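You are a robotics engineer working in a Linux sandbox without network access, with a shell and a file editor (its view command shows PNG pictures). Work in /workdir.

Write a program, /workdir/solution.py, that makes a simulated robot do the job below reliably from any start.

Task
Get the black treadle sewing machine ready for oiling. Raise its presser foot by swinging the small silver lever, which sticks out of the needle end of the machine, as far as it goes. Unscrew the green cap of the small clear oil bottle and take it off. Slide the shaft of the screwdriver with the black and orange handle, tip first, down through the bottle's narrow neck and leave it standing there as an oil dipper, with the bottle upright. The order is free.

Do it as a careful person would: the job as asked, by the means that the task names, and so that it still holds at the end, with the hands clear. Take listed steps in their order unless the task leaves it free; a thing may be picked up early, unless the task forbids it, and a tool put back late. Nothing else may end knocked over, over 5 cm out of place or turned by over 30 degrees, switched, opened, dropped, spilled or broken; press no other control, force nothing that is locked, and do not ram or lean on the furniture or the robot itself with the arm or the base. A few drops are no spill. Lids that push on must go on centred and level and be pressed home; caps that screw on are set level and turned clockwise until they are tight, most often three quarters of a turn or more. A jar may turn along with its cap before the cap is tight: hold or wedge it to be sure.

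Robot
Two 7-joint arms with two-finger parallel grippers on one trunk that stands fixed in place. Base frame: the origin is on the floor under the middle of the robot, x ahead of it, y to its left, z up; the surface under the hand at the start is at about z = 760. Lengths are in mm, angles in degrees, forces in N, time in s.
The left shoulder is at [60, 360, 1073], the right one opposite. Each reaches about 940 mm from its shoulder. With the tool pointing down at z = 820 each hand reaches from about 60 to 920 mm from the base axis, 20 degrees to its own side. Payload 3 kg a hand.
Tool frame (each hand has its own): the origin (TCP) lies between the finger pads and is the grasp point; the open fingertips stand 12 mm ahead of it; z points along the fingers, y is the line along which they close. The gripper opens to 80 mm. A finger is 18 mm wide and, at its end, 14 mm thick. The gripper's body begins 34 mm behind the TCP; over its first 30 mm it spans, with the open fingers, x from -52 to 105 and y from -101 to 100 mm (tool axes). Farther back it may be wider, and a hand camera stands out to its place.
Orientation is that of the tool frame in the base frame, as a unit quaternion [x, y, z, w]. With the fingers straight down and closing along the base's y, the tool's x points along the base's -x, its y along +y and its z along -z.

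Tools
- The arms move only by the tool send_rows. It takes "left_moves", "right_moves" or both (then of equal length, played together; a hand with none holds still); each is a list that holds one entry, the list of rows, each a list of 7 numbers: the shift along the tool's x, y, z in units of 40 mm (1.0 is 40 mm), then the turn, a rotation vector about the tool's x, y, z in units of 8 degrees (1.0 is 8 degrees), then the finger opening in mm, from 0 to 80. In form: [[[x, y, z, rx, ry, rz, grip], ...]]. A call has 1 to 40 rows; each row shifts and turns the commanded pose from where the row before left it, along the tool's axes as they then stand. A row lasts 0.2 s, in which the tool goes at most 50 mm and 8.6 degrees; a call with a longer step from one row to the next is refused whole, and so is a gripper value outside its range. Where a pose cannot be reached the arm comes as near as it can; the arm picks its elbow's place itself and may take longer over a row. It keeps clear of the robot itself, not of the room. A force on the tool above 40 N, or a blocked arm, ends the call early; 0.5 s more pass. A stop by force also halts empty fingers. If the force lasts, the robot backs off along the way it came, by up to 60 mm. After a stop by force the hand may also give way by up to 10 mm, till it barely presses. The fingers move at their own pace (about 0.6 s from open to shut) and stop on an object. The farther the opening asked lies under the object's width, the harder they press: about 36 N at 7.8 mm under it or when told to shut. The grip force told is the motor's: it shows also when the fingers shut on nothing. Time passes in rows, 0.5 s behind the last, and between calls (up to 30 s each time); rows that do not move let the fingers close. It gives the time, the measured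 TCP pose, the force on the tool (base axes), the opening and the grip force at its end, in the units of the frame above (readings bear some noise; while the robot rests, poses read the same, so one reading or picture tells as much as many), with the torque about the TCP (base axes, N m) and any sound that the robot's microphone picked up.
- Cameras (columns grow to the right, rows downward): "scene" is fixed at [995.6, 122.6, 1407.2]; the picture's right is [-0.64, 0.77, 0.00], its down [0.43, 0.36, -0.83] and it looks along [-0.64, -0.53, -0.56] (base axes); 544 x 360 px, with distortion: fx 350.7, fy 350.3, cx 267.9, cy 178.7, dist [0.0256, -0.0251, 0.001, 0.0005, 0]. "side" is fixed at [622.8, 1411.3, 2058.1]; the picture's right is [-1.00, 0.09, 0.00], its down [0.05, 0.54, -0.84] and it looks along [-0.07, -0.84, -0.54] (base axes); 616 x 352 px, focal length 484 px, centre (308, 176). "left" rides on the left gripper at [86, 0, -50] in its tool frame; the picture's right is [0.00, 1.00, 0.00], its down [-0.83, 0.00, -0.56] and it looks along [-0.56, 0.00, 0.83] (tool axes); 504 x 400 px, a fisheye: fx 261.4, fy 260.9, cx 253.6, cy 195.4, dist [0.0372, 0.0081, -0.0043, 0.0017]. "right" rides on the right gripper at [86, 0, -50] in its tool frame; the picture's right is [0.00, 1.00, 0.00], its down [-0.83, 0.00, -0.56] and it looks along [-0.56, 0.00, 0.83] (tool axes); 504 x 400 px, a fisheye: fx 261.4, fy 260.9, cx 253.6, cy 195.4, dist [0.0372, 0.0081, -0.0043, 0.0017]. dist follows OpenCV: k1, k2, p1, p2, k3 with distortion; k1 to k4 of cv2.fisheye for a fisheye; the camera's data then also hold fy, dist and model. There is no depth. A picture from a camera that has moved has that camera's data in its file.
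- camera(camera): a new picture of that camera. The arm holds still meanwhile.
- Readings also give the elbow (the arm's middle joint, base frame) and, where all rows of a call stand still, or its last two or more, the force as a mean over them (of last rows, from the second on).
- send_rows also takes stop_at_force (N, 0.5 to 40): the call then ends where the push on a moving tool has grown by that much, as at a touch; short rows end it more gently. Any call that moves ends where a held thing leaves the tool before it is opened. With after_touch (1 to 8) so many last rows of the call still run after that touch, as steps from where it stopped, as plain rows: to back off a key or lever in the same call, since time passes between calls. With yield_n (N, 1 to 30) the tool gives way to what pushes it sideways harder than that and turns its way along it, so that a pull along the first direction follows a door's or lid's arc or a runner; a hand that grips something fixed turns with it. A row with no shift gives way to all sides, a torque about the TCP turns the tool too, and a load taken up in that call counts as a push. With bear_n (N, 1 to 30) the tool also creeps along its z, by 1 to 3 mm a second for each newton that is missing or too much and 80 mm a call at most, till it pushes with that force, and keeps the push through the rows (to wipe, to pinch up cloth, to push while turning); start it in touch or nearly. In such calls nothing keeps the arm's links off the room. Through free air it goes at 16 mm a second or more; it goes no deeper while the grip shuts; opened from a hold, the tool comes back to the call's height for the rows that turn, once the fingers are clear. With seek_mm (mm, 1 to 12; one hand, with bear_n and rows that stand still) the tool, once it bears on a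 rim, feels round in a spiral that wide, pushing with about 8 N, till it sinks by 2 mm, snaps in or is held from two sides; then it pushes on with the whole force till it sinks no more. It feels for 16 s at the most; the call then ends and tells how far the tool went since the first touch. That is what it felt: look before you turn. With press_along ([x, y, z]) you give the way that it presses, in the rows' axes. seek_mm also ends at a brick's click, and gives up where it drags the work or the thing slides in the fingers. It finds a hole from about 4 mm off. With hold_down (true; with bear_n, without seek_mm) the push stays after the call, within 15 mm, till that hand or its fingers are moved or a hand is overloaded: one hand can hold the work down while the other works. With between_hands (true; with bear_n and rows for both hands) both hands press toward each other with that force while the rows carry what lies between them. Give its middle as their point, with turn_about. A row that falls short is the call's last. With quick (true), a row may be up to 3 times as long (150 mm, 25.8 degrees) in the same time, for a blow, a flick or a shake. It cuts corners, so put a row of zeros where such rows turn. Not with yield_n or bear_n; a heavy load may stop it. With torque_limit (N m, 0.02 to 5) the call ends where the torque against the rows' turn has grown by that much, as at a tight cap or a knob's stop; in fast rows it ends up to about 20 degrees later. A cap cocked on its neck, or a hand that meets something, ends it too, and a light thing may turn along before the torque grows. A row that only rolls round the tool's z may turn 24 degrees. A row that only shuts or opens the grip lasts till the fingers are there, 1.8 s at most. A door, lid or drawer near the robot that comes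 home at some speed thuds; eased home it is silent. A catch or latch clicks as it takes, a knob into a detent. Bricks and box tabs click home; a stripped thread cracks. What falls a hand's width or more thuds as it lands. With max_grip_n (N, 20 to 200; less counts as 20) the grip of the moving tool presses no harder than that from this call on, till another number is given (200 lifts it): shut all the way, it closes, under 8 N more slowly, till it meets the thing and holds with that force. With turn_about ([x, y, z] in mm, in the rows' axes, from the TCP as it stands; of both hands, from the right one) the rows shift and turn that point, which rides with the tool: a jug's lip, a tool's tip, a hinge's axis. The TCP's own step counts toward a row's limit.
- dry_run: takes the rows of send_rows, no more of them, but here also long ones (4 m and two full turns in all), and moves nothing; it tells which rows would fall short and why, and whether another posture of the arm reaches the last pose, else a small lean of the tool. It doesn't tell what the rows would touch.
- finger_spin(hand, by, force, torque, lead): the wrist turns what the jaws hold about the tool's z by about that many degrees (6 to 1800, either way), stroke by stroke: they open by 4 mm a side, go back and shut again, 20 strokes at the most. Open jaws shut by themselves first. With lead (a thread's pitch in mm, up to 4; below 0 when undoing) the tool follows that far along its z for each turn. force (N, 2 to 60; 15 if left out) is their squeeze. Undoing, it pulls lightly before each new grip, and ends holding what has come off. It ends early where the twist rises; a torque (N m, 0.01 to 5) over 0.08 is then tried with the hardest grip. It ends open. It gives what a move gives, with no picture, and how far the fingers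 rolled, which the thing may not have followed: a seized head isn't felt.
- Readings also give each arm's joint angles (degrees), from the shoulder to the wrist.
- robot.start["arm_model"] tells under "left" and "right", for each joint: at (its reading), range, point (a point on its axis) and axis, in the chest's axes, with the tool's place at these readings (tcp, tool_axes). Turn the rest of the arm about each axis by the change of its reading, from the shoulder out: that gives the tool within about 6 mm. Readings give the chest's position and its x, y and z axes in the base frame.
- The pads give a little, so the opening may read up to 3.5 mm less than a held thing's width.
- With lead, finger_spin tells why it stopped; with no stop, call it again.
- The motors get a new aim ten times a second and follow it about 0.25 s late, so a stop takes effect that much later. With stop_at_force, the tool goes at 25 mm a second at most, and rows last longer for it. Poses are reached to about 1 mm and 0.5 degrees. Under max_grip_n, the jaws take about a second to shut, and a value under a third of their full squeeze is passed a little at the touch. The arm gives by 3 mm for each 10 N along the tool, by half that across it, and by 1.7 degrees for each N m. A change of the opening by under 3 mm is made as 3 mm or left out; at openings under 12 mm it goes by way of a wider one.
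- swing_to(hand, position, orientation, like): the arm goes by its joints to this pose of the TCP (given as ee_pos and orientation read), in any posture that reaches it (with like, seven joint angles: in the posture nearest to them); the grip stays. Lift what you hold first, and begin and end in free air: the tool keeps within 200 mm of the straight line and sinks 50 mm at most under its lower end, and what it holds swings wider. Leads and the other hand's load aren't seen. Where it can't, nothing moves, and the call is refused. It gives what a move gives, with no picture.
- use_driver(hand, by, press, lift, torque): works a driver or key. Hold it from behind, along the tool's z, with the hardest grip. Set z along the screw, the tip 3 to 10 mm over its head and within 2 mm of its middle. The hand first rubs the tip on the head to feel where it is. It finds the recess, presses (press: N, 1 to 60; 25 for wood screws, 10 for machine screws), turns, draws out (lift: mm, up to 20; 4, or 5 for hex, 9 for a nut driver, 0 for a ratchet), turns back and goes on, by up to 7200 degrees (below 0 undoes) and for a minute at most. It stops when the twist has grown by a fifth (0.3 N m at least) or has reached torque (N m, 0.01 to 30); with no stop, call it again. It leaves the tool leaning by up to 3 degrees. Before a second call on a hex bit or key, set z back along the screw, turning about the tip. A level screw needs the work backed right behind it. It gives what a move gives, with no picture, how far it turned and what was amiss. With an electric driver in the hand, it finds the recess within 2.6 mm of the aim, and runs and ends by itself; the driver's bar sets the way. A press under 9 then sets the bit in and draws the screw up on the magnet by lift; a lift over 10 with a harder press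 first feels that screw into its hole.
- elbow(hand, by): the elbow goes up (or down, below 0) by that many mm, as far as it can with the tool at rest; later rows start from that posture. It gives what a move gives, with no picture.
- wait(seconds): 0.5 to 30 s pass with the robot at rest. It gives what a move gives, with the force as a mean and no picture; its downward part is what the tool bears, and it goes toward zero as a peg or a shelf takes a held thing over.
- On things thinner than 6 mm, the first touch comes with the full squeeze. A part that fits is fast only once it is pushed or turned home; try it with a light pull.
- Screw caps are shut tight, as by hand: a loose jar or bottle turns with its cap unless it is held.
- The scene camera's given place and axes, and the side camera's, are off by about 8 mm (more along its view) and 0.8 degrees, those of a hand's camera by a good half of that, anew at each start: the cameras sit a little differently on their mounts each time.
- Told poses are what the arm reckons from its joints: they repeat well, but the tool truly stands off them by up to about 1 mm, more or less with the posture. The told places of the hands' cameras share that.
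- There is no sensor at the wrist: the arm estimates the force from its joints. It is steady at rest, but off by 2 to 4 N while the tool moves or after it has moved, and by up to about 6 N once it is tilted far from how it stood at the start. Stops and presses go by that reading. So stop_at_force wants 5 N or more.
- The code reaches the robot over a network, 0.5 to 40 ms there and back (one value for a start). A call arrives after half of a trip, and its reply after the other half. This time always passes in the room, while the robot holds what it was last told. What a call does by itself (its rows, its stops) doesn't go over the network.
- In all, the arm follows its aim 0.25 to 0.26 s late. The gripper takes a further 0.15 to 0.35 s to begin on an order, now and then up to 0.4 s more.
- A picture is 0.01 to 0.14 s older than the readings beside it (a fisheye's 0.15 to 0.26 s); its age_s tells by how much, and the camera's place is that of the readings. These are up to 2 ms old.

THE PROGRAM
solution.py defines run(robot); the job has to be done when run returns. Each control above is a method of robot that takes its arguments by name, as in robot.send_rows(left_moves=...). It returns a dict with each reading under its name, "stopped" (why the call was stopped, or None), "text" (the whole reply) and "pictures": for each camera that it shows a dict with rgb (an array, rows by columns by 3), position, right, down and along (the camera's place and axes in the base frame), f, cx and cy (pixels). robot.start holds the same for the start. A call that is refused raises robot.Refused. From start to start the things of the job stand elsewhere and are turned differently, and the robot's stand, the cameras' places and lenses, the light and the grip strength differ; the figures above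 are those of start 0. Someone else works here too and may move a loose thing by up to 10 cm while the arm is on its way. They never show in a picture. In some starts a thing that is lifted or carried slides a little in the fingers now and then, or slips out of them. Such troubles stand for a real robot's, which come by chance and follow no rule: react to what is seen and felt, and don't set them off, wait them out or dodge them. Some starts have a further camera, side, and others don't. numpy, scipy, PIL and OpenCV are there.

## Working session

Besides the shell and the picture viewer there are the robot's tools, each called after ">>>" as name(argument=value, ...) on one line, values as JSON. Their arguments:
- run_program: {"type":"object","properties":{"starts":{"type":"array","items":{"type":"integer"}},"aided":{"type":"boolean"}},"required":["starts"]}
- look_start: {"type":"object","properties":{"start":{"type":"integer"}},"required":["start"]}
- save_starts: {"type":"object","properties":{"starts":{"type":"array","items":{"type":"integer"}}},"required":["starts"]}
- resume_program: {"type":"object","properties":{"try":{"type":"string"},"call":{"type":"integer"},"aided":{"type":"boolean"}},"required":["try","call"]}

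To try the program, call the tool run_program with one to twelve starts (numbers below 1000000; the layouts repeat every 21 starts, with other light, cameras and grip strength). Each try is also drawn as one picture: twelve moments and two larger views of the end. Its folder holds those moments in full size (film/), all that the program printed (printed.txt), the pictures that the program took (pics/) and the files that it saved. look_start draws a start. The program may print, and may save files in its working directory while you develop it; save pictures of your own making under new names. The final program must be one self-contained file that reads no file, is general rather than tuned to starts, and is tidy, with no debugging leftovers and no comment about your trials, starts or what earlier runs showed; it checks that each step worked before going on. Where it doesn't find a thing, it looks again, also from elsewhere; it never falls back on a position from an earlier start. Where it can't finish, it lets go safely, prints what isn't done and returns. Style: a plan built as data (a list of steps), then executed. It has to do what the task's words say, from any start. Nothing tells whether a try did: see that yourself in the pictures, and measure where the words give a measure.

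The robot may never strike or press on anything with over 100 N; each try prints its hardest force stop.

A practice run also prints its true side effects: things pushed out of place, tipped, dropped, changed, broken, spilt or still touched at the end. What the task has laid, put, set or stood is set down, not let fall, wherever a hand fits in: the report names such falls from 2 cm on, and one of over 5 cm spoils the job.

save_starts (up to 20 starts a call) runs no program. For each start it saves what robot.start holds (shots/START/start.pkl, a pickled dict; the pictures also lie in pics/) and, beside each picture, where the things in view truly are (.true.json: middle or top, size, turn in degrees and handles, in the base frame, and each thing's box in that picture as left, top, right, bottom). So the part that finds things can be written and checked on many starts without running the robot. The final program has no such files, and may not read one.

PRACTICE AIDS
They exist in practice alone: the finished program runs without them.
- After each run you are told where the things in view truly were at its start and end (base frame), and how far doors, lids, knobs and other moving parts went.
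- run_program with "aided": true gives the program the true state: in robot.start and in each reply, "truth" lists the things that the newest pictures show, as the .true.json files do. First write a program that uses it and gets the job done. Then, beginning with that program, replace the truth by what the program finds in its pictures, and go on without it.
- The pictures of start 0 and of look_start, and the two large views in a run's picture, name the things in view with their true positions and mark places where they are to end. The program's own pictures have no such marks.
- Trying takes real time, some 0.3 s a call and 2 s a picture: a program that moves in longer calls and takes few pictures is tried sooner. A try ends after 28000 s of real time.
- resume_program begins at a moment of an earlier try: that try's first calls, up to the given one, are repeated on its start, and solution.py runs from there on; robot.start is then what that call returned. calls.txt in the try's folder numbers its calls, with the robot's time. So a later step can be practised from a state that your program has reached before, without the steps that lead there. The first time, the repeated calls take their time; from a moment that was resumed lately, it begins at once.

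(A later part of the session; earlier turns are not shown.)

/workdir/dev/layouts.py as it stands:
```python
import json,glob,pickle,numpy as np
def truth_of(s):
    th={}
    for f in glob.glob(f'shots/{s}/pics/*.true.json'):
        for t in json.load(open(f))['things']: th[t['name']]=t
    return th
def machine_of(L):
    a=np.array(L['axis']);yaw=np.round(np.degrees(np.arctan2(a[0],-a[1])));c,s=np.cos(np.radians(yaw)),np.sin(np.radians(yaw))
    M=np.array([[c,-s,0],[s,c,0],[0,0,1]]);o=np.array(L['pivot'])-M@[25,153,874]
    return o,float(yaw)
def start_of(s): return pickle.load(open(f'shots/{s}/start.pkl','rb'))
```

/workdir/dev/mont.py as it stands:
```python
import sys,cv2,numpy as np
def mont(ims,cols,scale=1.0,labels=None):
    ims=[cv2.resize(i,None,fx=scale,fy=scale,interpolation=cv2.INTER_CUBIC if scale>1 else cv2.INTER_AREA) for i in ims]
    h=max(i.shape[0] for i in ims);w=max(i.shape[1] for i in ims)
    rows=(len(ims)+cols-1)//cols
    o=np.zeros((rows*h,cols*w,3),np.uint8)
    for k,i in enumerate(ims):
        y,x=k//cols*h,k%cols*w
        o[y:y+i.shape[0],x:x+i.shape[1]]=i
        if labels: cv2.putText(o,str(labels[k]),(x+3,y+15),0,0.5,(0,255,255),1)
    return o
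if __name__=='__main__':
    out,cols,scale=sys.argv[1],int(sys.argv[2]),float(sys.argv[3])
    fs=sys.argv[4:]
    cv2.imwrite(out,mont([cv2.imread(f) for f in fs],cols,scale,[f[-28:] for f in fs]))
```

```bash
cd /workdir && cat src/10_head.py src/20_arm.py src/30_plan.py
```

```text
"""Gets the treadle sewing machine ready for oiling.

The job is a list of steps (PLAN, at the end of the file), each with an action and a test that
tells whether it is done. Things are found in the pictures of the hand cameras, and every motion
is tried on a model of the arms and the work place before it is sent.

Lengths are in mm, angles in degrees, forces in N. A pose is a pair (position, rotation matrix).
"""
from collections import namedtuple
from contextlib import suppress
from copy import copy
from itertools import product

import cv2
import numpy as np
from scipy.spatial.transform import Rotation


class Setback(Exception):
    """A step did not go as planned and has to be tried again."""


# ---------------------------------------------------------------------------------------------
# Geometry
# ---------------------------------------------------------------------------------------------

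X, Y, UP = np.eye(3)
TABLE = 760.0


def norm(v):
    return np.linalg.norm(v, axis=-1)


def unit(v):
    v = np.asarray(v, float)
    return v / (norm(v)[..., None] + 1e-12)


def turn(axis, angle):
    return Rotation.from_rotvec(unit(axis) * angle, degrees=True).as_matrix()


def heading(angle):
    a = np.radians(angle)
    return np.stack([np.cos(a), np.sin(a), np.zeros_like(a)], -1)


def bearing(v):
    return float(np.degrees(np.arctan2(v[1], v[0])))


def at_height(point, z):
    return np.array([point[0], point[1], z], float)


def axes(z, x):
    """The rotation whose z axis is z and whose x axis lies nearest to x."""
    z = unit(z)
    x = unit(x - z * (x @ z))
    return np.column_stack([x, np.cross(z, x), z])


def aim(azimuth, pitch, roll=0.0):
    """Fingers along the azimuth and down by the pitch; at roll 0 the camera is on top."""
    return turn(UP, azimuth) @ turn(Y, pitch) @ axes(X, UP) @ turn(UP, roll)


def twist(first, second):
    """The rotation vector that leads from the first rotation to the second, in the first's axes."""
    return Rotation.from_matrix(np.swapaxes(first, -1, -2) @ second).as_rotvec(degrees=True)


def subdivide(ways, mm, degrees):
    """Positions and rotations in short steps along ways that have equally many poses."""
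    p = np.array([[pose[0] for pose in way] for way in ways], float)
    r = np.array([[pose[1] for pose in way] for way in ways], float)
    points, rotations = [p[:, 0]], [r[:, 0]]
    for k in range(p.shape[1] - 1):
        shift, roll = p[:, k + 1] - p[:, k], twist(r[:, k], r[:, k + 1])
        count = int(np.ceil(max(norm(shift).max() / mm, norm(roll).max() / degrees, 1e-6)))
        for share in np.arange(1, count + 1) / count:
            points.append(p[:, k] + shift * share)
            rotations.append(r[:, k] @ Rotation.from_rotvec(roll * share, degrees=True).as_matrix())
    return np.stack(points, 1), np.stack(rotations, 1)


# ---------------------------------------------------------------------------------------------
# The arms: kinematics and a body made of balls
# ---------------------------------------------------------------------------------------------

# From joint to joint with all angles at zero; the joints turn about z and y by turns.
LINKS = np.array([[0, 0, 0], [0, 0, 0], [0, 0, 316], [82.5, 0, 0], [-82.5, 0, 384], [0, 0, 0],
                  [-88, 0, 107], [0, 0, 100]], float)
# link, x, y, z, radius
ARM_BALLS = np.array([
    [1, 0, 0, 140, 62], [2, 0, 0, -90, 62], [2, 40, 20, -35, 60], [2, 82, 55, 0, 58],
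    [3, 0, -55, 0, 58], [3, -45, -20, 35, 60], [3, -82, 0, 75, 60],
    [4, 0, 0, -250, 60], [4, 0, 20, -200, 55], [4, 0, 60, -155, 45], [4, 0, 80, -105, 42],
    [4, 0, 85, -55, 46], [4, 0, 80, 0, 55], [4, 0, 25, 0, 57],
    [5, 0, 0, 0, 56], [5, -45, 0, -15, 50], [5, -88, 0, -38, 48], [5, -88, 0, 5, 46],
    [5, -88, 0, 45, 46]], float)
# x, y, z, radius in the tool's frame: palm, back of the hand, wrist, camera, box opposite it
HAND_BALLS = np.array(
    [[0, y, -56, 23] for y in (-80, -48, -16, 16, 48, 80)]
    + [[0, y, -45, 14] for y in (-90, 90)] + [[0, y, -78, 32] for y in (-72, -36, 0, 36, 72)]
    + [[0, 0, -125, 46], [0, 65, -122, 28], [0, -65, -122, 28]]
    + [[93, 0, -62, 22], [58, 0, -80, 13], [-39, 0, -52, 16], [-39, 0, -68, 16]], float)
FINGERTIP = 12.0
OPEN = 80.0
LENS = np.array([86.0, 0.0, -50.0]), axes(np.array([-0.5625, 0.0, 0.8268]), X)
NO_LOAD = np.zeros((0, 4))


def finger_balls(opening):
    return np.array([[0, side * (opening / 2 + y), z, r] for side in (-1, 1)
                     for y, z, r in ((7, 2, 11), (13, -14, 12), (15, -28, 13))], float)


def about_y(a):
    c, s, o = np.cos(a), np.sin(a), np.zeros_like(a)
    return np.stack([c, o, s, o, o + 1, o, -s, o, c], -1).reshape(a.shape + (3, 3))


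def about_z(a):
    c, s, o = np.cos(a), np.sin(a), np.zeros_like(a)
    return np.stack([c, -s, o, s, c, o, o, o, o + 1], -1).reshape(a.shape + (3, 3))


class Kinematics:
    """One arm's model. Postures q are arrays of shape (n, 7)."""

    def __init__(self, name, start):
        model = start["arm_model"][name]
        self.name = name
        self.limits = np.array(model["range"], float)
        self.shoulder = np.array(start["chest position"], float) + model["point"][0]
        self.sign = np.where(np.arange(7) % 2, 1.0, np.sign(model["axis"][0][2]))

    def links(self, q):
        """Origins and axes of the seven links and of the tool."""
        a = np.radians(q * self.sign)
        p, r = np.tile(self.shoulder, (len(q), 1)), np.tile(np.eye(3), (len(q), 1, 1))
        origins, frames = [], []
        for j, link in enumerate(LINKS):
            p = p + r @ link
            if j < 7:
                r = r @ (about_y if j % 2 else about_z)(a[:, j])
            origins.append(p)
            frames.append(r)
        return np.stack(origins, 1), np.stack(frames, 1)

    def tool(self, q):
        origins, frames = self.links(q)
        return origins[:, 7], frames[:, 7]

    def leeway(self, q):
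        """How far the joints are from their limits and the elbow from being stretched."""
        return np.minimum(np.minimum(q - self.limits[:, 0], self.limits[:, 1] - q).min(1),
                          q[:, 3] - 27)

    def postures(self, p, r, step=7.0):
        """All postures that reach a pose, for a comb of angles of the last joint."""
        q7 = np.arange(*self.limits[6], step)
        r6 = r @ about_z(-np.radians(q7 * self.sign[6]))
        wrist = p - r @ LINKS[7] - r6 @ LINKS[6] - self.shoulder
        upper, fore = LINKS[2] + LINKS[3], LINKS[4]
        found = []
        with np.errstate(invalid="ignore"):
            bend = (norm(wrist) ** 2 - upper @ upper - fore @ fore) / (2 * norm(upper) * norm(fore))
            q4 = np.arccos(bend) + np.arctan2(upper[0], upper[2]) - np.arctan2(fore[0], fore[2])
            v = about_y(-q4) @ upper + fore
            w = np.einsum("nji,nj->ni", r6, wrist)
            first = np.arcsin(-w[:, 1] / v[:, 0])
            for q5, s in product((first, np.pi - first), (1, -1)):
                q6 = np.arctan2(v[:, 0] * np.cos(q5), v[:, 2]) - np.arctan2(w[:, 0], w[:, 2])
                m = r6 @ about_y(-q6) @ about_z(-q5) @ about_y(-q4)
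                q = np.column_stack([np.arctan2(s * m[:, 1, 2], s * m[:, 0, 2]),
                                     s * np.arccos(np.clip(m[:, 2, 2], -1, 1)),
                                     np.arctan2(s * m[:, 2, 1], -s * m[:, 2, 0]), q4, q5, q6])
                found.append(np.column_stack([(np.degrees(q) * self.sign[:6] + 180) % 360 - 180, q7]))
            q = np.concatenate(found)
            return q[self.leeway(q) > 0]

    def follow(self, q, p, r):
        """The postures after a short move of the tool to p and r, with the least joint motion."""
        for _ in range(2):
            origins, frames = self.links(q)
            spin = np.stack([frames[:, j, :, 1 if j % 2 else 2] * self.sign[j] for j in range(7)], 1)
            jacobian = np.concatenate([np.cross(spin, origins[:, 7:] - origins[:, :7]) / 300, spin], 2)
            error = np.concatenate([(p - origins[:, 7]) / 300,
                                    np.cross(frames[:, 7], r, axis=1).sum(2) / 2], 1)
            gram = jacobian.transpose(0, 2, 1) @ jacobian + 1e-5 * np.eye(6)
            q = q + np.degrees(jacobian @ np.linalg.solve(gram, error[..., None]))[..., 0]
        return q

    def balls(self, q):
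        """Centres of the arm's balls, and the tool's pose."""
        origins, frames = self.links(q)
        link = ARM_BALLS[:, 0].astype(int)
        offsets = ARM_BALLS[:, 1:4] * [1, self.sign[0], 1]
        centres = origins[:, link] + np.einsum("nbij,bj->nbi", frames[:, link], offsets)
        return centres, origins[:, 7], frames[:, 7]


def carried(balls, p, r):
    """Centres of balls that ride with the tool."""
    return p[:, None] + balls[:, :3] @ r.transpose(0, 2, 1)


def ball_gap(first, first_radii, second, second_radii):
    """The least gap between two sets of balls, for each posture."""
    squared = ((first ** 2).sum(-1)[:, :, None] + (second ** 2).sum(-1)[:, None]
               - 2 * first @ second.transpose(0, 2, 1))
    return (np.sqrt(np.maximum(squared, 0)) - first_radii[:, None] - second_radii).min((1, 2))


# ---------------------------------------------------------------------------------------------
# Free space and motion planning
# ---------------------------------------------------------------------------------------------

# An upright prism with rounded edges: a rectangle (centre, half sides, yaw) grown by a radius.
Solid = namedtuple("Solid", "name centre half radius low high yaw")
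# A way that an arm can go: which of the offered ways, its postures from end to end, its merit.
Option = namedtuple("Option", "index postures merit")


def block(name, x, y, z, radius=0.0):
    half = np.array([np.ptp(x), np.ptp(y)]) / 2 - radius
    return Solid(name, np.array([np.mean(x), np.mean(y), 0]), half, radius, z[0], z[1], 0.0)


def column(name, centre, radius, low, high):
    return Solid(name, at_height(centre, 0), np.zeros(2), radius, low, high, 0.0)


# The room that the arms keep out of, in the machine's frame: the origin is under the middle of
# its bed, x points to its back and y to its needle end.
TABLE_TOP = ((-275, 210), (-365, 620))
KEEP_OUT = [
    block("table", *TABLE_TOP, (0, TABLE)),
    block("bed", (-94, 84), (-194, 183), (TABLE, 764)),
    block("bobbin", (-88, -42), (-33, 13), (TABLE, 780)),
    block("head", (-26, 37), (92, 149), (853, 977), 10),
    block("needle", (-14, 24), (105, 135), (TABLE, 1008)),
    block("tension", (-50, -10), (103, 135), (877, 909), 12),
    block("take-up", (-42, -20), (88, 114), (935, 962), 8),
    block("lever", (-50, 30), (149, 168), (825, 895)),
    block("arm", (-25, 45), (-180, 95), (895, 1005)),
    block("pillar", (-52, 55), (-180, -75), (TABLE, 970)),
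    block("wheel", (-70, 90), (-235, -175), (TABLE, 1000)),
    column("jar", (-197, -165), 70, TABLE, 1018),
    column("rags", (98, 235), 68, TABLE, 842),
    block("bundle", (-135, 140), (445, 600), (TABLE, 845), 45),
    block("boxes", (92, 260), (-365, 140), (TABLE, 900)),
    block("patterns", (140, 260), (140, 620), (TABLE, 870)),
    block("wall", (125, 600), (-1500, 1500), (980, 2500)),
    block("laundry", (-1500, 600), (1120, 1500), (0, 2500)),
    block("laundry", (-1500, -950), (500, 1500), (1340, 2500)),
    block("laundry", (-1500, 600), (-1500, 1500), (1640, 2500)),
]
ROBOT_STAND = [block("stand", (-290, 170), (-570, 570), (0, 745)),
               column("stand", (-160, 0), 45, 745, 1750)]
ARM_PAD = 12.0      # extra gap that the links keep, since their posture is less sure than the tool's
NEAR_GAP = 4.0      # least gap of a planned working motion
FREE_GAP = 22.0     # least gap on the way between two of them
LEEWAY = 13.0       # least distance of the joints from their limits


def solid_gaps(solids, centres, radii):
    """Gaps of shape (postures, balls, solids)."""
    table = np.array([[*s.centre[:2], *s.half, s.radius, (s.low + s.high) / 2, (s.high - s.low) / 2,
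                       *heading(s.yaw)[:2]] for s in solids], np.float32)
    cx, cy, hx, hy, radius, cz, hz, cos, sin = table.T
    centres = centres.astype(np.float32)
    dx, dy = centres[..., :1] - cx, centres[..., 1:2] - cy
    u, v = np.abs(dx * cos + dy * sin) - hx, np.abs(dy * cos - dx * sin) - hy
    flat = np.sqrt(np.maximum(u, 0) ** 2 + np.maximum(v, 0) ** 2) - radius
    tall = np.abs(centres[..., 2:] - cz) - hz
    outside = np.sqrt(np.maximum(flat, 0) ** 2 + np.maximum(tall, 0) ** 2)
    return outside + np.minimum(np.maximum(flat, tall), 0) - radii.astype(np.float32)[:, None]


class Space:
    """What one arm has to keep clear of. Fingers and load may meet the solids named in touch."""

    def __init__(self, arm, solids, other, opening, load=NO_LOAD, touch=()):
        self.arm, self.solids = arm, solids
        self.other_centres, self.other_radii = other
        self.hand = np.vstack([HAND_BALLS, finger_balls(opening), load])
        self.free_pairs = np.outer(np.arange(len(self.hand)) >= len(HAND_BALLS),
                                   [s.name in touch for s in solids])
        self.trunk = [column("trunk", arm.shoulder, 85, 745, 1000),
                      column("trunk", arm.shoulder, 135, 1000, 1140)]

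    def hand_gap(self, p, r):
        centres, radii = carried(self.hand, p, r), self.hand[:, 3]
        gaps = np.where(self.free_pairs, np.inf, solid_gaps(self.solids, centres, radii))
        return np.minimum(gaps.min((1, 2)), self.other_gap(centres, radii))

    def other_gap(self, centres, radii):
        return ball_gap(centres, radii, self.other_centres[None], self.other_radii)

    def link_gap(self, q):
        centres, p, r = self.arm.balls(q)
        radii = ARM_BALLS[:, 4] + ARM_PAD
        hand, hand_radii = carried(self.hand, p, r), self.hand[:, 3]
        return np.min([
            solid_gaps(self.solids, centres, radii).min((1, 2)),
            self.other_gap(centres, radii),
            solid_gaps(self.trunk, centres[:, 8:], radii[8:]).min((1, 2)),
            solid_gaps(self.trunk, hand, hand_radii).min((1, 2)),
            ball_gap(hand, hand_radii, centres[:, :11], radii[:11]) + 20], axis=0)

    def gap(self, q):
        return np.minimum(self.link_gap(q), self.hand_gap(*self.arm.tool(q)))

    def options(self, ways, near=None, costs=None, start=None, gap=NEAR_GAP, leeway=LEEWAY):
        """The ways that the arm can follow, with the postures to do so, the best first.

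        Postures close to `near` are preferred; with `start`, only that first posture is tried.
        """
        p, r = subdivide(ways, 25, 12)
        hand = np.min([self.hand_gap(p[:, t], r[:, t]) for t in range(p.shape[1])], axis=0)
        seeds = [(i, start[None] if start is not None else self.arm.postures(p[i, 0], r[i, 0]))
                 for i in np.flatnonzero(hand >= gap)]
        index = np.array([i for i, q in seeds for _ in q], int)
        if not len(index):
            return []
        trail = np.concatenate([q for _, q in seeds])[:, None]
        least, slack = np.full((2, len(index)), np.inf)
        for t in range(p.shape[1]):
            q = self.arm.follow(trail[:, -1], p[index, t], r[index, t])
            slack = np.minimum(slack, self.arm.leeway(q))
            keep = ((slack >= leeway) & (np.abs(q - trail[:, -1]).max(1) < 22)
                    & (norm(self.arm.tool(q)[0] - p[index, t]) < 1))
            if keep.any():
                least[keep] = np.minimum(least[keep], self.link_gap(q[keep]))
            keep &= least >= gap
            if not keep.any():
                return []
            trail = np.concatenate([trail, q[:, None]], 1)[keep]
            index, least, slack = index[keep], least[keep], slack[keep]
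        merit = (np.interp(hand[index], (0, 10, 30), (0, 25, 35)) + np.minimum(least, 50) / 2
                 + np.interp(slack, (10, 22, 35), (0, 18, 24)))
        if near is not None:
            merit -= norm(trail[:, 0] - near) / 12
        if costs is not None:
            merit -= np.asarray(costs)[index]
        return [Option(index[k], trail[k, 1:], merit[k]) for k in np.argsort(-merit)]

    def route(self, start, goal, rng):
        """Postures that lead from start to goal by straight joint motions, or None."""
        ends = np.array([start, goal])
        end_gaps = self.gap(ends)

        def free(a, b):
            q = np.linspace(a, b, int(np.abs(b - a).max() / 2.5) + 2)
            from_ends = np.abs(q[:, None] - ends).max(2)
            return bool((self.gap(q) >= np.minimum((end_gaps - 3 + from_ends).min(1), FREE_GAP)).all())

        if free(start, goal):
            return [start, goal]
        low = np.maximum(ends.min(0) - 70, self.arm.limits[:, 0] + 8)
        high = np.minimum(ends.max(0) + 70, self.arm.limits[:, 1] - 8)
        trees = [[[start]], [[goal]]]
        for k in range(1500):
            grown, other = trees[k % 2], trees[1 - k % 2]
            target = rng.uniform(low, high)
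            branch = min(grown, key=lambda path: norm(path[-1] - target))
            q = branch[-1] + unit(target - branch[-1]) * min(45, norm(target - branch[-1]))
            if not free(branch[-1], q):
                continue
            grown.append(branch + [q])
            meeting = min(other, key=lambda path: norm(path[-1] - q))
            if free(q, meeting[-1]):
                path = grown[-1] + meeting[::-1]
                return self.shortened(path[::-1] if k % 2 else path, free, rng)
        return None

    @staticmethod
    def shortened(path, free, rng):
        for _ in range(40):
            if len(path) > 2:
                i, j = np.sort(rng.choice(len(path) - 1, 2, replace=False))
                a, b = (path[k] + (path[k + 1] - path[k]) * rng.random() for k in (i, j))
                if free(a, b):
                    path = path[:i + 1] + [a, b] + path[j + 1:]
        kept, i = [path[0]], 0
        while i < len(path) - 1:
            i = next(j for j in range(len(path) - 1, i, -1) if j == i + 1 or free(path[i], path[j]))
            kept.append(path[i])
        return kept
```

```bash
cd /workdir && cat src/40_camera.py src/50_find.py
```

```text
# ---------------------------------------------------------------------------------------------
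# The hand cameras
# ---------------------------------------------------------------------------------------------

# Part of a pattern: points where a layer of the picture is high, and their neighbours where it is
# low. If it is unsigned, only a difference counts. A pattern is a list of such parts.
Part = namedtuple("Part", "layer high low unsigned", defaults=[False])


class Picture:
    """A fisheye picture, taken with the tool at a pose and the lens at a pose on the tool."""

    def __init__(self, data, pose, lens):
        self.focal = np.array([data["f"], data.get("fy", data["f"])])
        self.middle = np.array([data["cx"], data["cy"]])
        self.bend = [*data["dist"][::-1], 1.0]
        self.pose = pose
        self.eye = pose[0] + pose[1] @ lens[0]
        self.axes = pose[1] @ lens[1] @ turn(UP, 90)
        red, green, blue = cv2.split(cv2.GaussianBlur(np.float32(data["rgb"]), (0, 0), 0.6))
        hue = np.dstack([red - green, green - blue]) / (red[..., None] + 25)
        # Each layer is scaled so that a step of 1 is a clear difference.
        self.layers = {"light": np.log((red + green + blue) / 3 + 8) * 2,
                       "green": (green - np.maximum(red, blue)) / (green + 25) * 5,
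                       "gold": (np.minimum(red, green) - blue) / (red + 40) * 8,
                       "orange": np.maximum(2 - 8 * norm(hue - np.float32([0.36, 0.19])), 0)}

    def pixels(self, points):
        x, y, z = np.moveaxis((points - self.eye) @ self.axes, -1, 0)
        radius = np.hypot(x, y) + 1e-9
        angle = np.minimum(np.arctan2(radius, z), 1.5)
        scale = angle * np.polyval(self.bend, angle ** 2) / radius
        return self.middle + self.focal * np.stack([x * scale, y * scale], -1)

    def sample(self, layer, points):
        """A layer's values at a two-dimensional array of points; NaN outside the picture."""
        pixels = self.pixels(points).astype(np.float32)
        return cv2.remap(self.layers[layer], pixels, None, cv2.INTER_LINEAR, borderValue=np.nan)

    def match(self, pattern, origins, frames):
        """From -1 to 1, how clearly the picture shows a pattern in each of the given places."""
        marks = []
        for layer, *sides, unsigned in pattern:
            high, low = (self.sample(layer, carried(side, origins, frames)) for side in sides)
            steps = np.nan_to_num(np.tanh(high - low))
            marks.append((np.abs(steps) if unsigned else steps).mean(1))
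        return np.mean(marks, axis=0)

    def match_round(self, pattern, origins, directions):
        """The same for a round thing; the pattern's z is its axis and its x faces the camera."""
        across = unit(np.cross(directions, self.eye - origins))
        directions = np.broadcast_to(directions, across.shape)
        return self.match(pattern, origins,
                          np.stack([np.cross(across, directions), across, directions], -1))


def lattice(steps, counts):
    return np.array(list(product(*(range(-n, n + 1) for n in counts)))) * steps


def rated(score, candidates):
    return np.concatenate([score(candidates[k:k + 2000]) for k in range(0, len(candidates), 2000)])


def search(score, centre, steps, counts, levels=5):
    """The parameters that score best, on a lattice round the centre and then on ever finer ones."""
    best = np.array(centre, float)
    for level in range(levels):
        grid = best + lattice(np.divide(steps, 2 ** level), np.minimum(counts, 1) if level else counts)
        scores = rated(score, grid)
        best = grid[scores.argmax()]
    return best, scores.max()


def edges(layer, lines, spacing, reach):
    """Part of a pattern: lines, each given as its two ends and the way to its high side."""
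    high, low = [], []
    for first, last, way in np.array(lines, float):
        points = np.linspace(first, last, int(norm(last - first) / spacing) + 1)
        high.append(points + unit(way) * reach)
        low.append(points - unit(way) * reach)
    return Part(layer, np.concatenate(high), np.concatenate(low))


# The edges of a finger's dark pad and of its white link, with y counted from the gripping face.
PAD_EDGES = [((9, 9.3, -3), (9, 9.3, 10), Y), ((9, 1, 11.2), (9, 8, 11.2), UP),
             ((-9, 1, -3.3), (-9, 8, -3.3), -UP), ((6, 9.3, -3.8), (-7, 9.3, -3.4), -UP)]
LINK_EDGES = [((9, 10, 11.2), (9, 13, 11.2), UP), ((9, 14.2, -3), (9, 14.2, 10), Y),
              ((9, 16.3, -5.1), (9, 26, -19.4), (0, 3, 2)), ((9, 26.6, -21), (9, 26.6, -28), Y)]


def find_lens(pictures, opening):
    """How the lens truly sits on the tool, from the edges of the fingers, or None."""
    parts = [edges("light", PAD_EDGES[:1], 1.5, 0.45), edges("light", PAD_EDGES[1:], 1.5, 0.45),
             edges("light", LINK_EDGES, 1.5, 0.45)._replace(unsigned=True)]
    pattern = [Part(layer, *((side + Y * opening / 2) * [1, finger, 1] for side in sides), unsigned)
               for layer, *sides, unsigned in parts for finger in (1, -1)]

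    def lenses(errors):
        """Errors: three shifts along the lens's axes, and its roll."""
        return LENS[0] + errors[:, :3] @ LENS[1].T, LENS[1] @ about_z(np.radians(errors[:, 3]))

    def score(errors):
        places, frames = lenses(errors)
        marks = []
        for picture in pictures:
            seen = picture.pose[1] @ LENS[1] @ frames.transpose(0, 2, 1)
            marks.append(picture.match(pattern, picture.eye - np.einsum("nij,nj->ni", seen, places), seen))
        return np.mean(marks, axis=0)

    error = search(score, np.zeros(4), (0.7, 0.7, 1.6, 0), (14, 14, 14, 0), 1)[0]
    error, mark = search(score, error, (0.4, 0.4, 0.8, 0.25), (3, 3, 4, 4))
    return tuple(part[0] for part in lenses(error[None])) if mark > 0.3 else None


# ---------------------------------------------------------------------------------------------
# The things of the job, and how they are found
# ---------------------------------------------------------------------------------------------

# The machine's frame: its origin on the floor under the bed, its yaw.
Machine = namedtuple("Machine", "origin yaw")
# The screwdriver: where the shaft leaves the handle, and the direction of the tip.
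Driver = namedtuple("Driver", "collar direction")

BED_LEVEL = 762.5
BED_FRONT, BED_BACK, BED_WHEEL_END, BED_NEEDLE_END = -93.5, 82.0, -193.0, 182.5
BED_ROWS = (-79.5, 68.9)                    # two rows of gold diamonds run along the bed
BED_DIAMONDS = np.linspace(-176.8, 165.2, 30)
NEEDLE_PLATE, NEEDLE_PLATE_RADIUS = np.array([-4.3, 119.4, BED_LEVEL]), 30.2

BOTTLE_RADIUS, MOUTH_RADIUS, OIL_LEVEL, NECK_LEVEL = 25.0, 10.0, 815.0, 910.0
CAP_RADIUS, CAP_HEIGHT, CAP_ON_NECK = 17.0, 13.5, 901.0

SHAFT = 102.0
DRIVER_LEVEL, DRIVER_SLOPE = 771.0, 0.07    # of its axis at the collar, when it lies on the table
# Rings round the screwdriver's axis: how far from the collar, radius, and rounding of their edge.
BUTT_END, COLLAR_END = (-94.5, 16.0, 11.0), (-6.0, 13.0, 6.0)
BUTT_SEAM, COLLAR_SEAM = (-90.5, 15.0, 0.0), (-25.3, 11.5, 0.0)
ORANGE_RINGS = [(-21, 11.9, 0), (-14, 12.4, 0)]
BLACK_RINGS = [(-80, 15.6, 0), (-68, 15.6, 0), (-56, 15.6, 0), (-44, 14.9, 0), (-34, 13.2, 0)]
TIP_RINGS = [(along, 2.8, 0) for along in (90, 93, 96)]

CIRCLE = heading(np.arange(5, 360, 10.0))


def in_base(machine, points):
    return machine.origin + np.asarray(points, float) @ turn(UP, machine.yaw).T


def table_lattice(machine, step, level):
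    x, y = (np.arange(low - 30, high, step) for low, high in TABLE_TOP)
    return in_base(machine, list(product(x, y, [level])))


def bed_outline(reach):
    front, back, wheel, needle, z = BED_FRONT, BED_BACK, BED_WHEEL_END, BED_NEEDLE_END, BED_LEVEL
    return [edges("light", [((front, wheel + 20, z), (front, -50, z), -X),
                            ((front, 50, z), (front, needle - 20, z), -X)], 22, reach),
            edges("light", [((front + 20, needle, z), (back - 30, needle, z), Y),
                            ((front + 20, wheel, z), (back - 90, wheel, z), -Y)], 14, reach)]


def bed_pattern():
    diamonds = np.array(list(product(BED_ROWS, BED_DIAMONDS[14:], [BED_LEVEL]))
                        + list(product(BED_ROWS[:1], BED_DIAMONDS[:12], [BED_LEVEL])))
    twice = np.tile(diamonds, (2, 1))
    sides = np.repeat([[1.0], [-1.0]], len(diamonds), axis=0)
    plate = Part("light", *(NEEDLE_PLATE + CIRCLE * (NEEDLE_PLATE_RADIUS + way) for way in (-3, 3)))
    return [Part("gold", twice, twice + sides * X * 7),
            Part("light", twice, twice + sides * Y * 5.9), plate, plate, *bed_outline(4)]


def machine_score(pictures, pattern):
    def score(places):
        origins, frames = places * [1, 1, 0], about_z(np.radians(places[:, 2]))
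        return sum(picture.match(pattern, origins, frames) for picture in pictures)
    return score


def find_machine(pictures, guess=None):
    """The machine, by its black bed with the gold diamonds, or None. A guess asks for a near view."""
    if guess is None:
        places = lattice((20, 20, 8), (25, 45, 10)) + [750, 0, 0]
        marks = rated(machine_score(pictures, bed_outline(16)), places)
        seeds = []
        for place in places[np.argsort(-marks)[:300]]:
            if all(np.abs(place - seed).max() > 30 for seed in seeds):
                seeds.append(place)
        for reach in (9, 5):
            outline = machine_score(pictures, bed_outline(reach))
            seeds = [search(outline, seed, np.multiply((0.8, 0.8, 0.3), reach), (3, 3, 3), 2)[0]
                     for seed in seeds[:6]]
    else:
        seeds = [[*guess.origin[:2], guess.yaw]]
    pattern = bed_pattern()
    score = machine_score(pictures, pattern)
    place = max((search(score, seed, (3, 2.5, 0.8), (6, 8, 4)) for seed in seeds),
                key=lambda fit: fit[1])[0]
    rows_seen = max(machine_score([picture], pattern[:1])(place[None])[0] for picture in pictures)
    clear = rows_seen > (0.12 if guess is None else 0.25)
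    return Machine(at_height(place, 0), place[2]) if clear else None


def drum_outline(radius, height, reach):
    """Points inside and outside the outline of an upright cylinder that is seen from above."""
    upward = -np.sign(CIRCLE[:, :1]) * UP
    return [CIRCLE * (radius + way) + upward * (height / 2 + way) + UP * height / 2
            for way in (-reach, reach)]


def find_upright(pictures, pattern, places, least):
    """The best of the places for the foot of a round upright thing, made exact, or None."""
    def score(reach, pictures=pictures):
        return lambda feet: sum(picture.match_round(pattern(reach), feet, UP) for picture in pictures)

    if not len(places):
        return None
    foot = places[rated(score(5), places).argmax()]
    foot = search(score(1.5), foot, (1.5, 1.5, 0), (5, 5, 0))[0]
    return foot if max(score(3, [picture])(foot[None])[0] for picture in pictures) > least else None


def find_cap(pictures, machine, level=CAP_ON_NECK):
    """The middle of the green cap's lower rim, if it is at that level, or None."""
    places = table_lattice(machine, 7, level)
    green = np.any([picture.sample("green", places[None] + UP * 8)[0] > 0.6 for picture in pictures], 0)
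    return find_upright(pictures, lambda reach: [Part("green", *drum_outline(CAP_RADIUS, CAP_HEIGHT, reach))],
                        places[green], 0.5)


def find_oil(pictures, places):
    """The foot of the open bottle, by its dark oil, at or near one of the places, or None."""
    def pattern(reach):
        return [Part("light", *drum_outline(BOTTLE_RADIUS - 1.5, OIL_LEVEL - TABLE, reach)[::-1])]
    return find_upright(pictures, pattern, places, 0.3)


def find_neck(picture, foot):
    """The mouth of the bottle near where it should be, seen from above as a dark disc; or None."""
    def score(reach):
        pattern = [Part("light", CIRCLE * (MOUTH_RADIUS + reach), CIRCLE * (MOUTH_RADIUS - reach))]
        return lambda places: picture.match(pattern, places, np.tile(np.eye(3), (len(places), 1, 1)))

    place, mark = search(score(2), at_height(foot, NECK_LEVEL), (1.5, 1.5, 0), (12, 12, 0), 2)
    return search(score(0.6), place, (0.5, 0.5, 0), (4, 4, 0), 3)[0] if mark > 0.6 else None


def driver_pattern(picture, driver, reach):
    """The screwdriver as seen from there: orange outline, seams, black outline, shaft and tip."""
    eye = picture.eye - driver.collar
    eye = X * norm(np.cross(eye, driver.direction)) + UP * (eye @ driver.direction)

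    def edge(rings, angles, seam=0):
        """Points on the rings, and the way outward; an angle of 90 is toward the tip."""
        along, radius, rounding, angle = np.array([(*ring, a) for ring in rings for a in angles]).T
        view = eye - np.outer(along, UP)
        ahead, (cos, sin, _) = unit(np.cross(view, Y)), heading(angle).T
        outward = np.outer(cos, Y) + ahead * sin[:, None]
        normal = unit(outward + view * (radius / norm(view) ** 2)[:, None])
        radial = np.column_stack([sin, cos, 0 * sin]) if seam else unit(normal * [1, 1, 0])
        points = (np.outer(along, UP) + radial * (radius - rounding)[:, None]
                  + normal * rounding[:, None])
        return np.array([points, ahead * seam if seam else outward])

    def part(layer, inside, *edges, unsigned=False):
        points, outward = np.concatenate(edges, 1)
        step = outward * reach * inside
        return Part(layer, points - step, points + step, unsigned)

    return [part("orange", 1, edge([BUTT_END], range(180, 361, 30)), edge(ORANGE_RINGS, (0, 180)),
                 edge([COLLAR_END], range(0, 181, 30))),
            part("orange", 1, edge([BUTT_SEAM], (35, 55, 125, 145), 1),
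                 edge([COLLAR_SEAM], (40, 65, 90, 115, 140), -1)),
            part("light", -1, edge(BLACK_RINGS, (0, 180)), edge(TIP_RINGS, (0, 180)),
                 edge([(SHAFT - 2, 2, 2)], (90,)))]


def fit_driver(pictures, drivers, seed, rounds, cost=0.0):
    """The screwdriver that fits the pictures best, and its mark in the picture that fits best.

    `drivers` turns parameters into screwdrivers, and `cost` is that of their distance from zero.
    Each round has a reach, the steps of the parameters and their counts.
    """
    def single(place):
        return Driver(*(part[0] for part in drivers(np.array([place], float))))

    def marks(places, reach):
        return np.array([picture.match_round(driver_pattern(picture, single(seed), reach),
                                             *drivers(places)) for picture in pictures])

    for reach, steps, counts in rounds:
        seed = search(lambda places: marks(places, reach).sum(0) - cost * norm(places),
                      seed, steps, counts, 3)[0]
    return single(seed), marks(seed[None], 3).max()


def find_lying_driver(pictures, machine):
    """The screwdriver lying on the table, found from the orange collar of its handle; or None."""
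    def drivers(places):
        directions = unit(heading(places[:, 2]) - UP * DRIVER_SLOPE)
        return Driver(places * [1, 1, 0] + UP * DRIVER_LEVEL + directions * 13, directions)

    spots = table_lattice(machine, 7, DRIVER_LEVEL)
    spots = spots[np.any([picture.sample("orange", spots[None])[0] > 1 for picture in pictures], 0)]
    if not len(spots):
        return None
    seeds = []
    for yaw in range(0, 360, 6):
        places, near = spots * [1, 1, 0] + UP * yaw, Driver(spots.mean(0), heading(yaw))
        marks = sum(picture.match_round(driver_pattern(picture, near, 6), *drivers(places))
                    for picture in pictures)
        seeds.append((marks.max(), *places[marks.argmax()]))
    rounds = [(4, (3, 3, 2), (3, 3, 3)), (2, (1, 1, 0.7), (3, 3, 3))]
    driver, mark = max((fit_driver(pictures, drivers, max(seeds[k:k + 10])[1:], rounds)
                        for k in range(0, 60, 10)), key=lambda fit: fit[1])
    return driver if mark > 0.52 else None


def held_driver(grip, pose):
    return Driver(pose[0] + pose[1] @ grip.collar, pose[1] @ grip.direction)


def grip_of(driver, pose):
    return Driver((driver.collar - pose[0]) @ pose[1], driver.direction @ pose[1])


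def shows_grip(picture, grip):
    """Whether a hand's own camera shows the handle about as far along its axis as expected."""
    guess = held_driver(grip, picture.pose)

    def drivers(slides):
        return Driver(guess.collar + slides * guess.direction, guess.direction + 0 * slides)

    seen, _ = fit_driver([picture], drivers, [0.0], [(4, [2], [30])], 0.002)
    return norm(seen.collar - guess.collar) < 15


def slide_between(before, after, grip):
    """By how much the ends of the handle's orange parts differ in two pictures of its holder."""
    along, across = np.arange(-140, 30, 0.5)[:, None, None], np.arange(-8, 9, 2)[:, None]
    points = grip.collar + along * grip.direction + across * Y
    first, second = ((picture.sample("orange", picture.pose[0] + points @ picture.pose[1].T) > 0.7
                      ).sum(1) > 2 for picture in (before, after))
    return 0.5 * np.count_nonzero(first != second)


def find_held_driver(picture, guess, across):
    """The screwdriver between fingers that close along `across`, seen from the side; or None."""
    sideways = np.cross(across, guess.direction)

    def drivers(slides):
        """Slides: of the handle along its axis, and of its two ends across that."""
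        collars = guess.collar + slides[:, :1] * guess.direction + slides[:, 1:2] * sideways
        tilts = slides[:, 1:2] - slides[:, 2:]
        return Driver(collars, unit(guess.direction * 100 + tilts * sideways))

    rounds = [(4, [2.5] * 3, (9, 8, 8)), (2, [1] * 3, (3, 3, 4)), (1.2, [0.5] * 3, (2, 3, 3))]
    driver, mark = fit_driver([picture], drivers, np.zeros(3), rounds, 0.002)
    return driver if mark > 0.35 else None


def find_dipper(pictures, foot):
    """The screwdriver, if it stands in the bottle with its handle on the neck; else None."""
    def drivers(places):
        """Places: of the collar from the middle of the neck, and of the tip from under that."""
        leans = np.column_stack([places[:, 3:], np.full(len(places), -SHAFT)])
        return Driver(at_height(foot, NECK_LEVEL) + places[:, :3], unit(leans))

    rounds = [(3, (4, 4, 3, 8, 8), (2, 2, 1, 3, 3))]
    driver, mark = fit_driver(pictures, drivers, np.zeros(5), rounds)
    return driver if mark > 0.48 else None
```

```bash
cd /workdir && cat dev/fake.py; echo -------; cat dev/t14.py; echo ------; cat dev/lib.py; cat dev/sub.py
```

```text
"""kinematic stand-in"""
import lib
from lib import *
G=lib.__dict__
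class Refused(Exception): pass
class Fake:
    Refused=Refused
    def __init__(s,n):
        s.start=start_of(n);s.T=truth_of(n);s.K={h:Kinematics(h,s.start) for h in ('left','right')};s.q={h:np.array(s.start[h+'_joint angles']) for h in s.K}
        s.cmd={h:pose_in(s.start,h) for h in s.K};s.w={h:80. for h in s.K};s.calls=0;s.pics=0;s.hold={h:None for h in s.K}
        o,yaw=machine_of(s.T['treadle machine foot lever']);s.m=Machine(at_height(o,0),yaw);s.b=at_height(s.T['hair oil bottle']['centre'],TABLE)
        D=s.T['cross screwdriver'];s.d=Driver(at_height(D['centre'],DRIVER_LEVEL),unit(heading(D['yaw'])-UP*DRIVER_SLOPE));s.log=[];s.path=0;s.d0=s.d;s.c=None;s.slips=eval(os.environ.get('SLIPS','{}'))
    def rep(s,stopped=None):
        s.calls+=1;r={'stopped':stopped,'text':''}
        for h,K in s.K.items():
            (p,),(R,)=K.tool(s.q[h][None]);r[h+'_ee_pos']=p;r[h+'_orientation']=Rotation.from_matrix(R).as_quat();r[h+'_joint angles']=s.q[h];r[h+'_width']=s.w[h];r[h+'_wrist_force']=[0,0,0]
        return r
    def jaw(s,h,w):
        p,R=s.cmd[h]
        if w>0: s.w[h]=w;s.hold[h]=None;return
        if s.hold[h]: return
        s.w[h]=0
        if norm(p-at_height(s.b,820))<12: s.w[h]=49.5;s.hold[h]=('b',s.b-p)
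        elif norm(p-at_height(s.b,912))<8: s.w[h]=33;s.hold[h]=('c',)
        else:
            a=(p-s.d.collar)@s.d.direction
            if norm(p-s.d.collar-a*s.d.direction)<10: s.w[h]=31 if a<0 else 5;s.hold[h]=('d',grip_of(s.d,(p,R)))
    def go(s,h,p,R):
        s.cmd[h]=(p,R);K=s.K[h]
        s.q[h]=np.clip(K.follow(s.q[h][None],p[None],R[None])[0],K.limits[:,0],K.limits[:,1])
        if s.hold[h] and s.hold[h][0]=='b': s.b=at_height(p+s.hold[h][1],TABLE)
        if s.hold[h] and s.hold[h][0]=='d': s.d=held_driver(s.hold[h][1],(p,R))
    def slip(s,h):
        if s.hold[h] and s.hold[h][0] in s.slips and s.cmd[h][0][2]>(925 if s.hold[h][0]=='c' else 830):
            s.slips[s.hold[h][0]]-=1
            if s.slips[s.hold[h][0]]==0:
                if s.hold[h][0]=='d': s.d=Driver(s.d0.collar+[8,12,0],turn(UP,15)@s.d0.direction)
                else: s.c=at_height(s.cmd[h][0],TABLE)
                s.hold[h]=None;s.w[h]=0;return True
    def send_rows(s,left_moves=None,right_moves=None,**k):
        h='left' if left_moves else 'right';rows=(left_moves or right_moves)[0];assert len(rows)<=40
        for r in np.array(rows):
            assert norm(r[:3])*40<=50 and norm(r[3:6])*8<=(8.6 if np.abs(r[:5]).max()>0 else 24)
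            if s.slip(h): return s.rep('the held thing left the tool')
            s.jaw(h,r[6]);p,R=s.cmd[h];s.go(h,p+R@r[:3]*40,R@Rotation.from_rotvec(r[3:6]*8,degrees=True).as_matrix())
            if k.get('stop_at_force') and s.hold[h] and s.hold[h][0]=='d' and norm(s.d.collar-at_height(s.b,909))<3: return s.rep('force')
            if k.get('stop_at_force') and min(norm(lever_pose(s.m,R,f,51)[0]-s.cmd[h][0]) for f in (1,-1))<2.5: return s.rep('force')
        return s.rep()
    def swing_to(s,hand,position,orientation,like):
        s.path+=np.abs(s.q[hand]-like).max();s.q[hand]=np.array(like);s.go(hand,np.array(position),Rotation.from_quat(orientation).as_matrix());return s.rep()
    def wait(s,seconds): return s.rep()
    def camera(s,camera): s.pics+=1;return {**s.rep(),'pictures':{camera:s.start0[camera]}}
    def finger_spin(s,hand,by,**k):
        for i in range(10):
            p,R=s.cmd[hand];s.go(hand,p,R@turn(UP,by/10))
        return s.rep()
def patch(F):
    G['find_cap']=lambda p,m,level=901:(F.b+UP*141 if F.c is None else None) if level>800 else F.c;G['find_oil']=lambda *a:F.b;G['find_lying_driver']=lambda *a:F.d;G['find_held_driver']=lambda *a:F.d;G['shows_grip']=lambda *a:True;G['slide_between']=lambda *a:0;G['find_dipper']=lambda *a:F.d if F.d.collar[2]>900 else None;G['find_neck']=lambda *a:F.b+UP*150
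def trial(n,verbose=False):
    F=Fake(n);F.start0=dict(F.start['pictures'])
    G['find_lens']=lambda *a:LENS;G['find_machine']=lambda *a:F.m
    patch(F)
    o=[]
    if not hasattr(Job,'t0'): Job.t0=Job.travel
    def travel(job,choices,purpose):
        c=Job.t0(job,choices,purpose)
        if 'view' not in purpose or verbose: o.append(f"{purpose[4:9]}:{c.arm.name[0]}{c.merit:.0f}{'>' if c.lead else '/'}{len(choices)}")
        return c
    Job.travel=travel
    b0=G['bring_over_neck']
    def b(job,arm):
        r=b0(job,arm);o.append('W' if len(r[1])>0 else 'BLIND');
        if len(r[1])>0:
            e=arm.partner.pose;v=at_height(job.bottle,950)-e[0]-e[1]@LENS[0];o.append(f"d{norm(v):.0f},a{abs(wrap(bearing(v)-r[0])):.0f},p{-np.degrees(np.arcsin(unit(v)[2])):.0f}")
        return r
    G['bring_over_neck']=b
    t=time.time();run(F);print(n,*o,'calls',F.calls,'pics',F.pics,'deg',int(F.path),'t',round(time.time()-t))
if __name__=='__main__':
    for n in sys.argv[1:]: trial(int(n))
-------
from fake import *
def job_of(n):
    F=Fake(n);F.start0=dict(F.start['pictures'])
    G['find_lens']=lambda *a:LENS;G['find_machine']=lambda *a:F.m
    patch(F)
    j=Job(F);survey(j);return j
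def why(j,ways,par,top=4,**sp):
    S=j.space(j.arms[0],**sp);p,r=subdivide(ways,25,12);res=[]
    for i in range(len(ways)):
        g=np.where(S.free_pairs,np.inf,solid_gaps(S.solids,carried(S.hand,p[i],r[i]),S.hand[:,3]));t,b,k=np.unravel_index(g.argmin(),g.shape)
        res.append((g.min(),i,S.solids[k].name,S.hand[b],t))
    res.sort(key=lambda x:-x[0])
    print('  hand-free',sum(x[0]>4 for x in res),'arms',[len(j.choices(a,ways,**sp)) for a in j.arms])
    for g,i,n,b,t in res[:top]: print('   ',round(float(g),1),par[i],n,b,t)
if __name__=='__main__':
  for n in range(21):
    j=job_of(n)
    par=list(product(range(-120,31,10),range(10,81,10),range(0,360,15)));ways=[lever_way(j.machine,aim(j.machine.yaw+a,p,r)) for a,p,r in par]
    C=[j.choices(a,ways,opening=0,touch=['lever']) for a in j.arms]
    print(n,[len(c) for c in C],[(par[c[0].index],int(c[0].merit)) for c in C if c])
    if min(map(len,C))==0 and n in (1,3): why(j,ways,par,opening=0,touch=['lever'])
------
import sys,glob,time,os,pickle,json
sys.path.insert(0,'/workdir/dev')
from layouts import *
from mont import mont
for f in sorted(glob.glob('/workdir/src/*.py')): exec(compile(open(f).read(),f,'exec'))
np.set_printoptions(precision=1,suppress=True,linewidth=170)
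def pose_in(st,h): return np.array(st[h+'_ee_pos']),Rotation.from_quat(st[h+'_orientation']).as_matrix()
def show(im): return np.clip(im,0,255).astype(np.uint8)[...,::-1].copy()
def start_pics(s):
    L=pickle.load(open('/workdir/dev/lens.pkl','rb'));st=start_of(s)
    return [Picture(st['pictures'][h],pose_in(st,h),L[s,h]) for h in ('left','right')]
def wrap(a): return (a+180)%360-180
def old_pic(f,lens=None):
    c=json.load(open(f[:-4]+'.json'));c['rgb']=cv2.imread(f)[...,::-1].copy()
    A=np.column_stack([c['right'],c['down'],c['along']]);R=A@(LENS[1]@turn(UP,90)).T;R=Rotation.from_matrix(R).as_matrix();pose=(np.array(c['position'])-R@LENS[0],R)
    if lens is None: lens=find_lens([Picture(c,pose,LENS)],80.2)
    P=Picture(c,pose,lens);P.rgb=c['rgb'];P.lens=lens;return P
def flat(P,m,o,ex,ey,nx,ny,S=3,step=20):
    g=np.stack(np.meshgrid(np.arange(0,nx,1/S),np.arange(0,ny,1/S)),-1);pts=np.array(o,float)+g[...,:1]*np.array(ex)+g[...,1:]*np.array(ey)
    im=show(cv2.remap(P.rgb,P.pixels(in_base(m,pts)).astype(np.float32),None,cv2.INTER_CUBIC)*1.25)
    for ax,(e,n) in enumerate(((ex,nx),(ey,ny))):
        k=np.abs(e).argmax()
        for t in range(n):
            v=o[k]+t*e[k]
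            if v%step==0:
                a,b=((t*S,0),(t*S,ny*S)) if ax==0 else ((0,t*S),(nx*S,t*S));ov=im.copy();cv2.line(ov,a,b,(0,255,0));im=cv2.addWeighted(im,.7,ov,.3,0);cv2.putText(im,str(int(v)),(a[0]+1,a[1]+10),0,.35,(0,255,255))
    return im

def lerr(l): return np.append(l[0]-LENS[0],twist(LENS[1],l[1])[2]) if l else None
class _U(pickle.Unpickler):
    def find_class(s,m,n):
        return globals()[n] if n in ('Driver','Machine') else super().find_class(m,n)
def finds(run): return _U(open(f'/workdir/runs/{run}/finds.pkl','rb')).load()
def pic_of(s):
    P=Picture(s['data'],s['pose'],s['lens']);P.rgb=s['data']['rgb'];P.truth=s['truth'];P.call=s['call'];return P
def strip(P,d,S=4,draw=True):
    """picture resampled in the plane of the axis that faces the camera"""
    across=unit(np.cross(d.direction,P.eye-d.collar))
    g=np.stack(np.meshgrid(np.arange(-115,115,1/S),np.arange(-26,26,1/S)),-1);pts=d.collar+g[...,:1]*d.direction+g[...,1:]*across
    im=show(cv2.remap(P.rgb,P.pixels(pts).astype(np.float32),None,cv2.INTER_CUBIC)*1.2)
    if draw:
        for a in range(-110,111,10): cv2.line(im,((a+115)*S,0),((a+115)*S,10 if a%50 else 22),(0,255,0))
        for b in range(-20,21,5): cv2.line(im,(0,(b+26)*S),(10 if b else 25,(b+26)*S),(0,255,0))
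        for z,r in list(zip(*HANDLE_ORANGE))+list(zip(*HANDLE_BLACK))+[(z,SHAFT_RADIUS) for z in (10,50,90,SHAFT)]:
            for sg in (-1,1): cv2.circle(im,(int((z+115)*S),int((26+sg*r)*S)),1,(255,255,0),-1)
    return im
def tdriver(T,z=0):
    D=T['D'];c=np.array(D['centre'],float);h=np.array(D['handles'][0],float)
    if c[2]<800: return Driver(at_height(c,DRIVER_LEVEL),unit(at_height(unit(c-h),0)-UP*DRIVER_SLOPE))
    c=c+z*3.9;return Driver(c,unit(c-h))
def tmachine(T):
    L=T['L'];a=L['axis'];yaw=float(np.round(np.degrees(np.arctan2(a[0],-a[1]))))
    return Machine(at_height(np.array(L['pivot'])-turn(UP,yaw)@[25,153,874],0),yaw)
def merr(r,t): return None if r is None else np.append(((in_base(r,[25,153,0])-in_base(t,[25,153,0]))@turn(UP,t.yaw))[:2],r.yaw-t.yaw)
def all_finds(name,pat='0[1-9][0-9]_start*'):
    for d in sorted(glob.glob('/workdir/runs/'+pat)):
        if int(os.path.basename(d)[:3])<16 or not os.path.exists(d+'/finds.pkl'): continue
        for k,f in enumerate(finds(os.path.basename(d))):
            if f['name']==name: yield os.path.basename(d),k,f
def dataset(starts=True):
    """(label, picture, truth dict, tool z of holder or 0)"""
    out=[]
    for x in _U(open('/workdir/dev/set.pkl','rb')).load():
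        P=pic_of(x['s']);out.append((f"{x['run'][4:]}:{x['k']}:{x['name'][5:9]}",P,x['s']['truth']))
    if starts:
        SH={'hair oil bottle':'B','hair oil cap':'C','cross screwdriver':'D','treadle machine foot lever':'L'}
        for s in range(40):
            T={SH.get(k,k):v for k,v in truth_of(s).items()};st=start_of(s)
            for h,P in zip(('left','right'),start_pics(s)):
                P.rgb=st['pictures'][h]['rgb'];out.append((f'S{s}{h[0]}',P,T))
    return out
def tip_of(d): return d.collar+d.direction*SHAFT
def sub(f,a,b,n=1):
    s=open(f).read(); assert a in s,(f,a); open(f,'w').write(s.replace(a,b,n))
def span(f,a,b,new):
    s=open(f).read(); i=s.index(a); j=s.index(b,i+1) if b else len(s); open(f,'w').write(s[:i]+new+s[j:])
H='src/10_head.py';A='src/20_arm.py';L='src/30_plan.py';C='src/40_camera.py';F='src/50_find.py';R='src/60_robot.py';S='src/70_steps.py';P='src/80_run.py'
```

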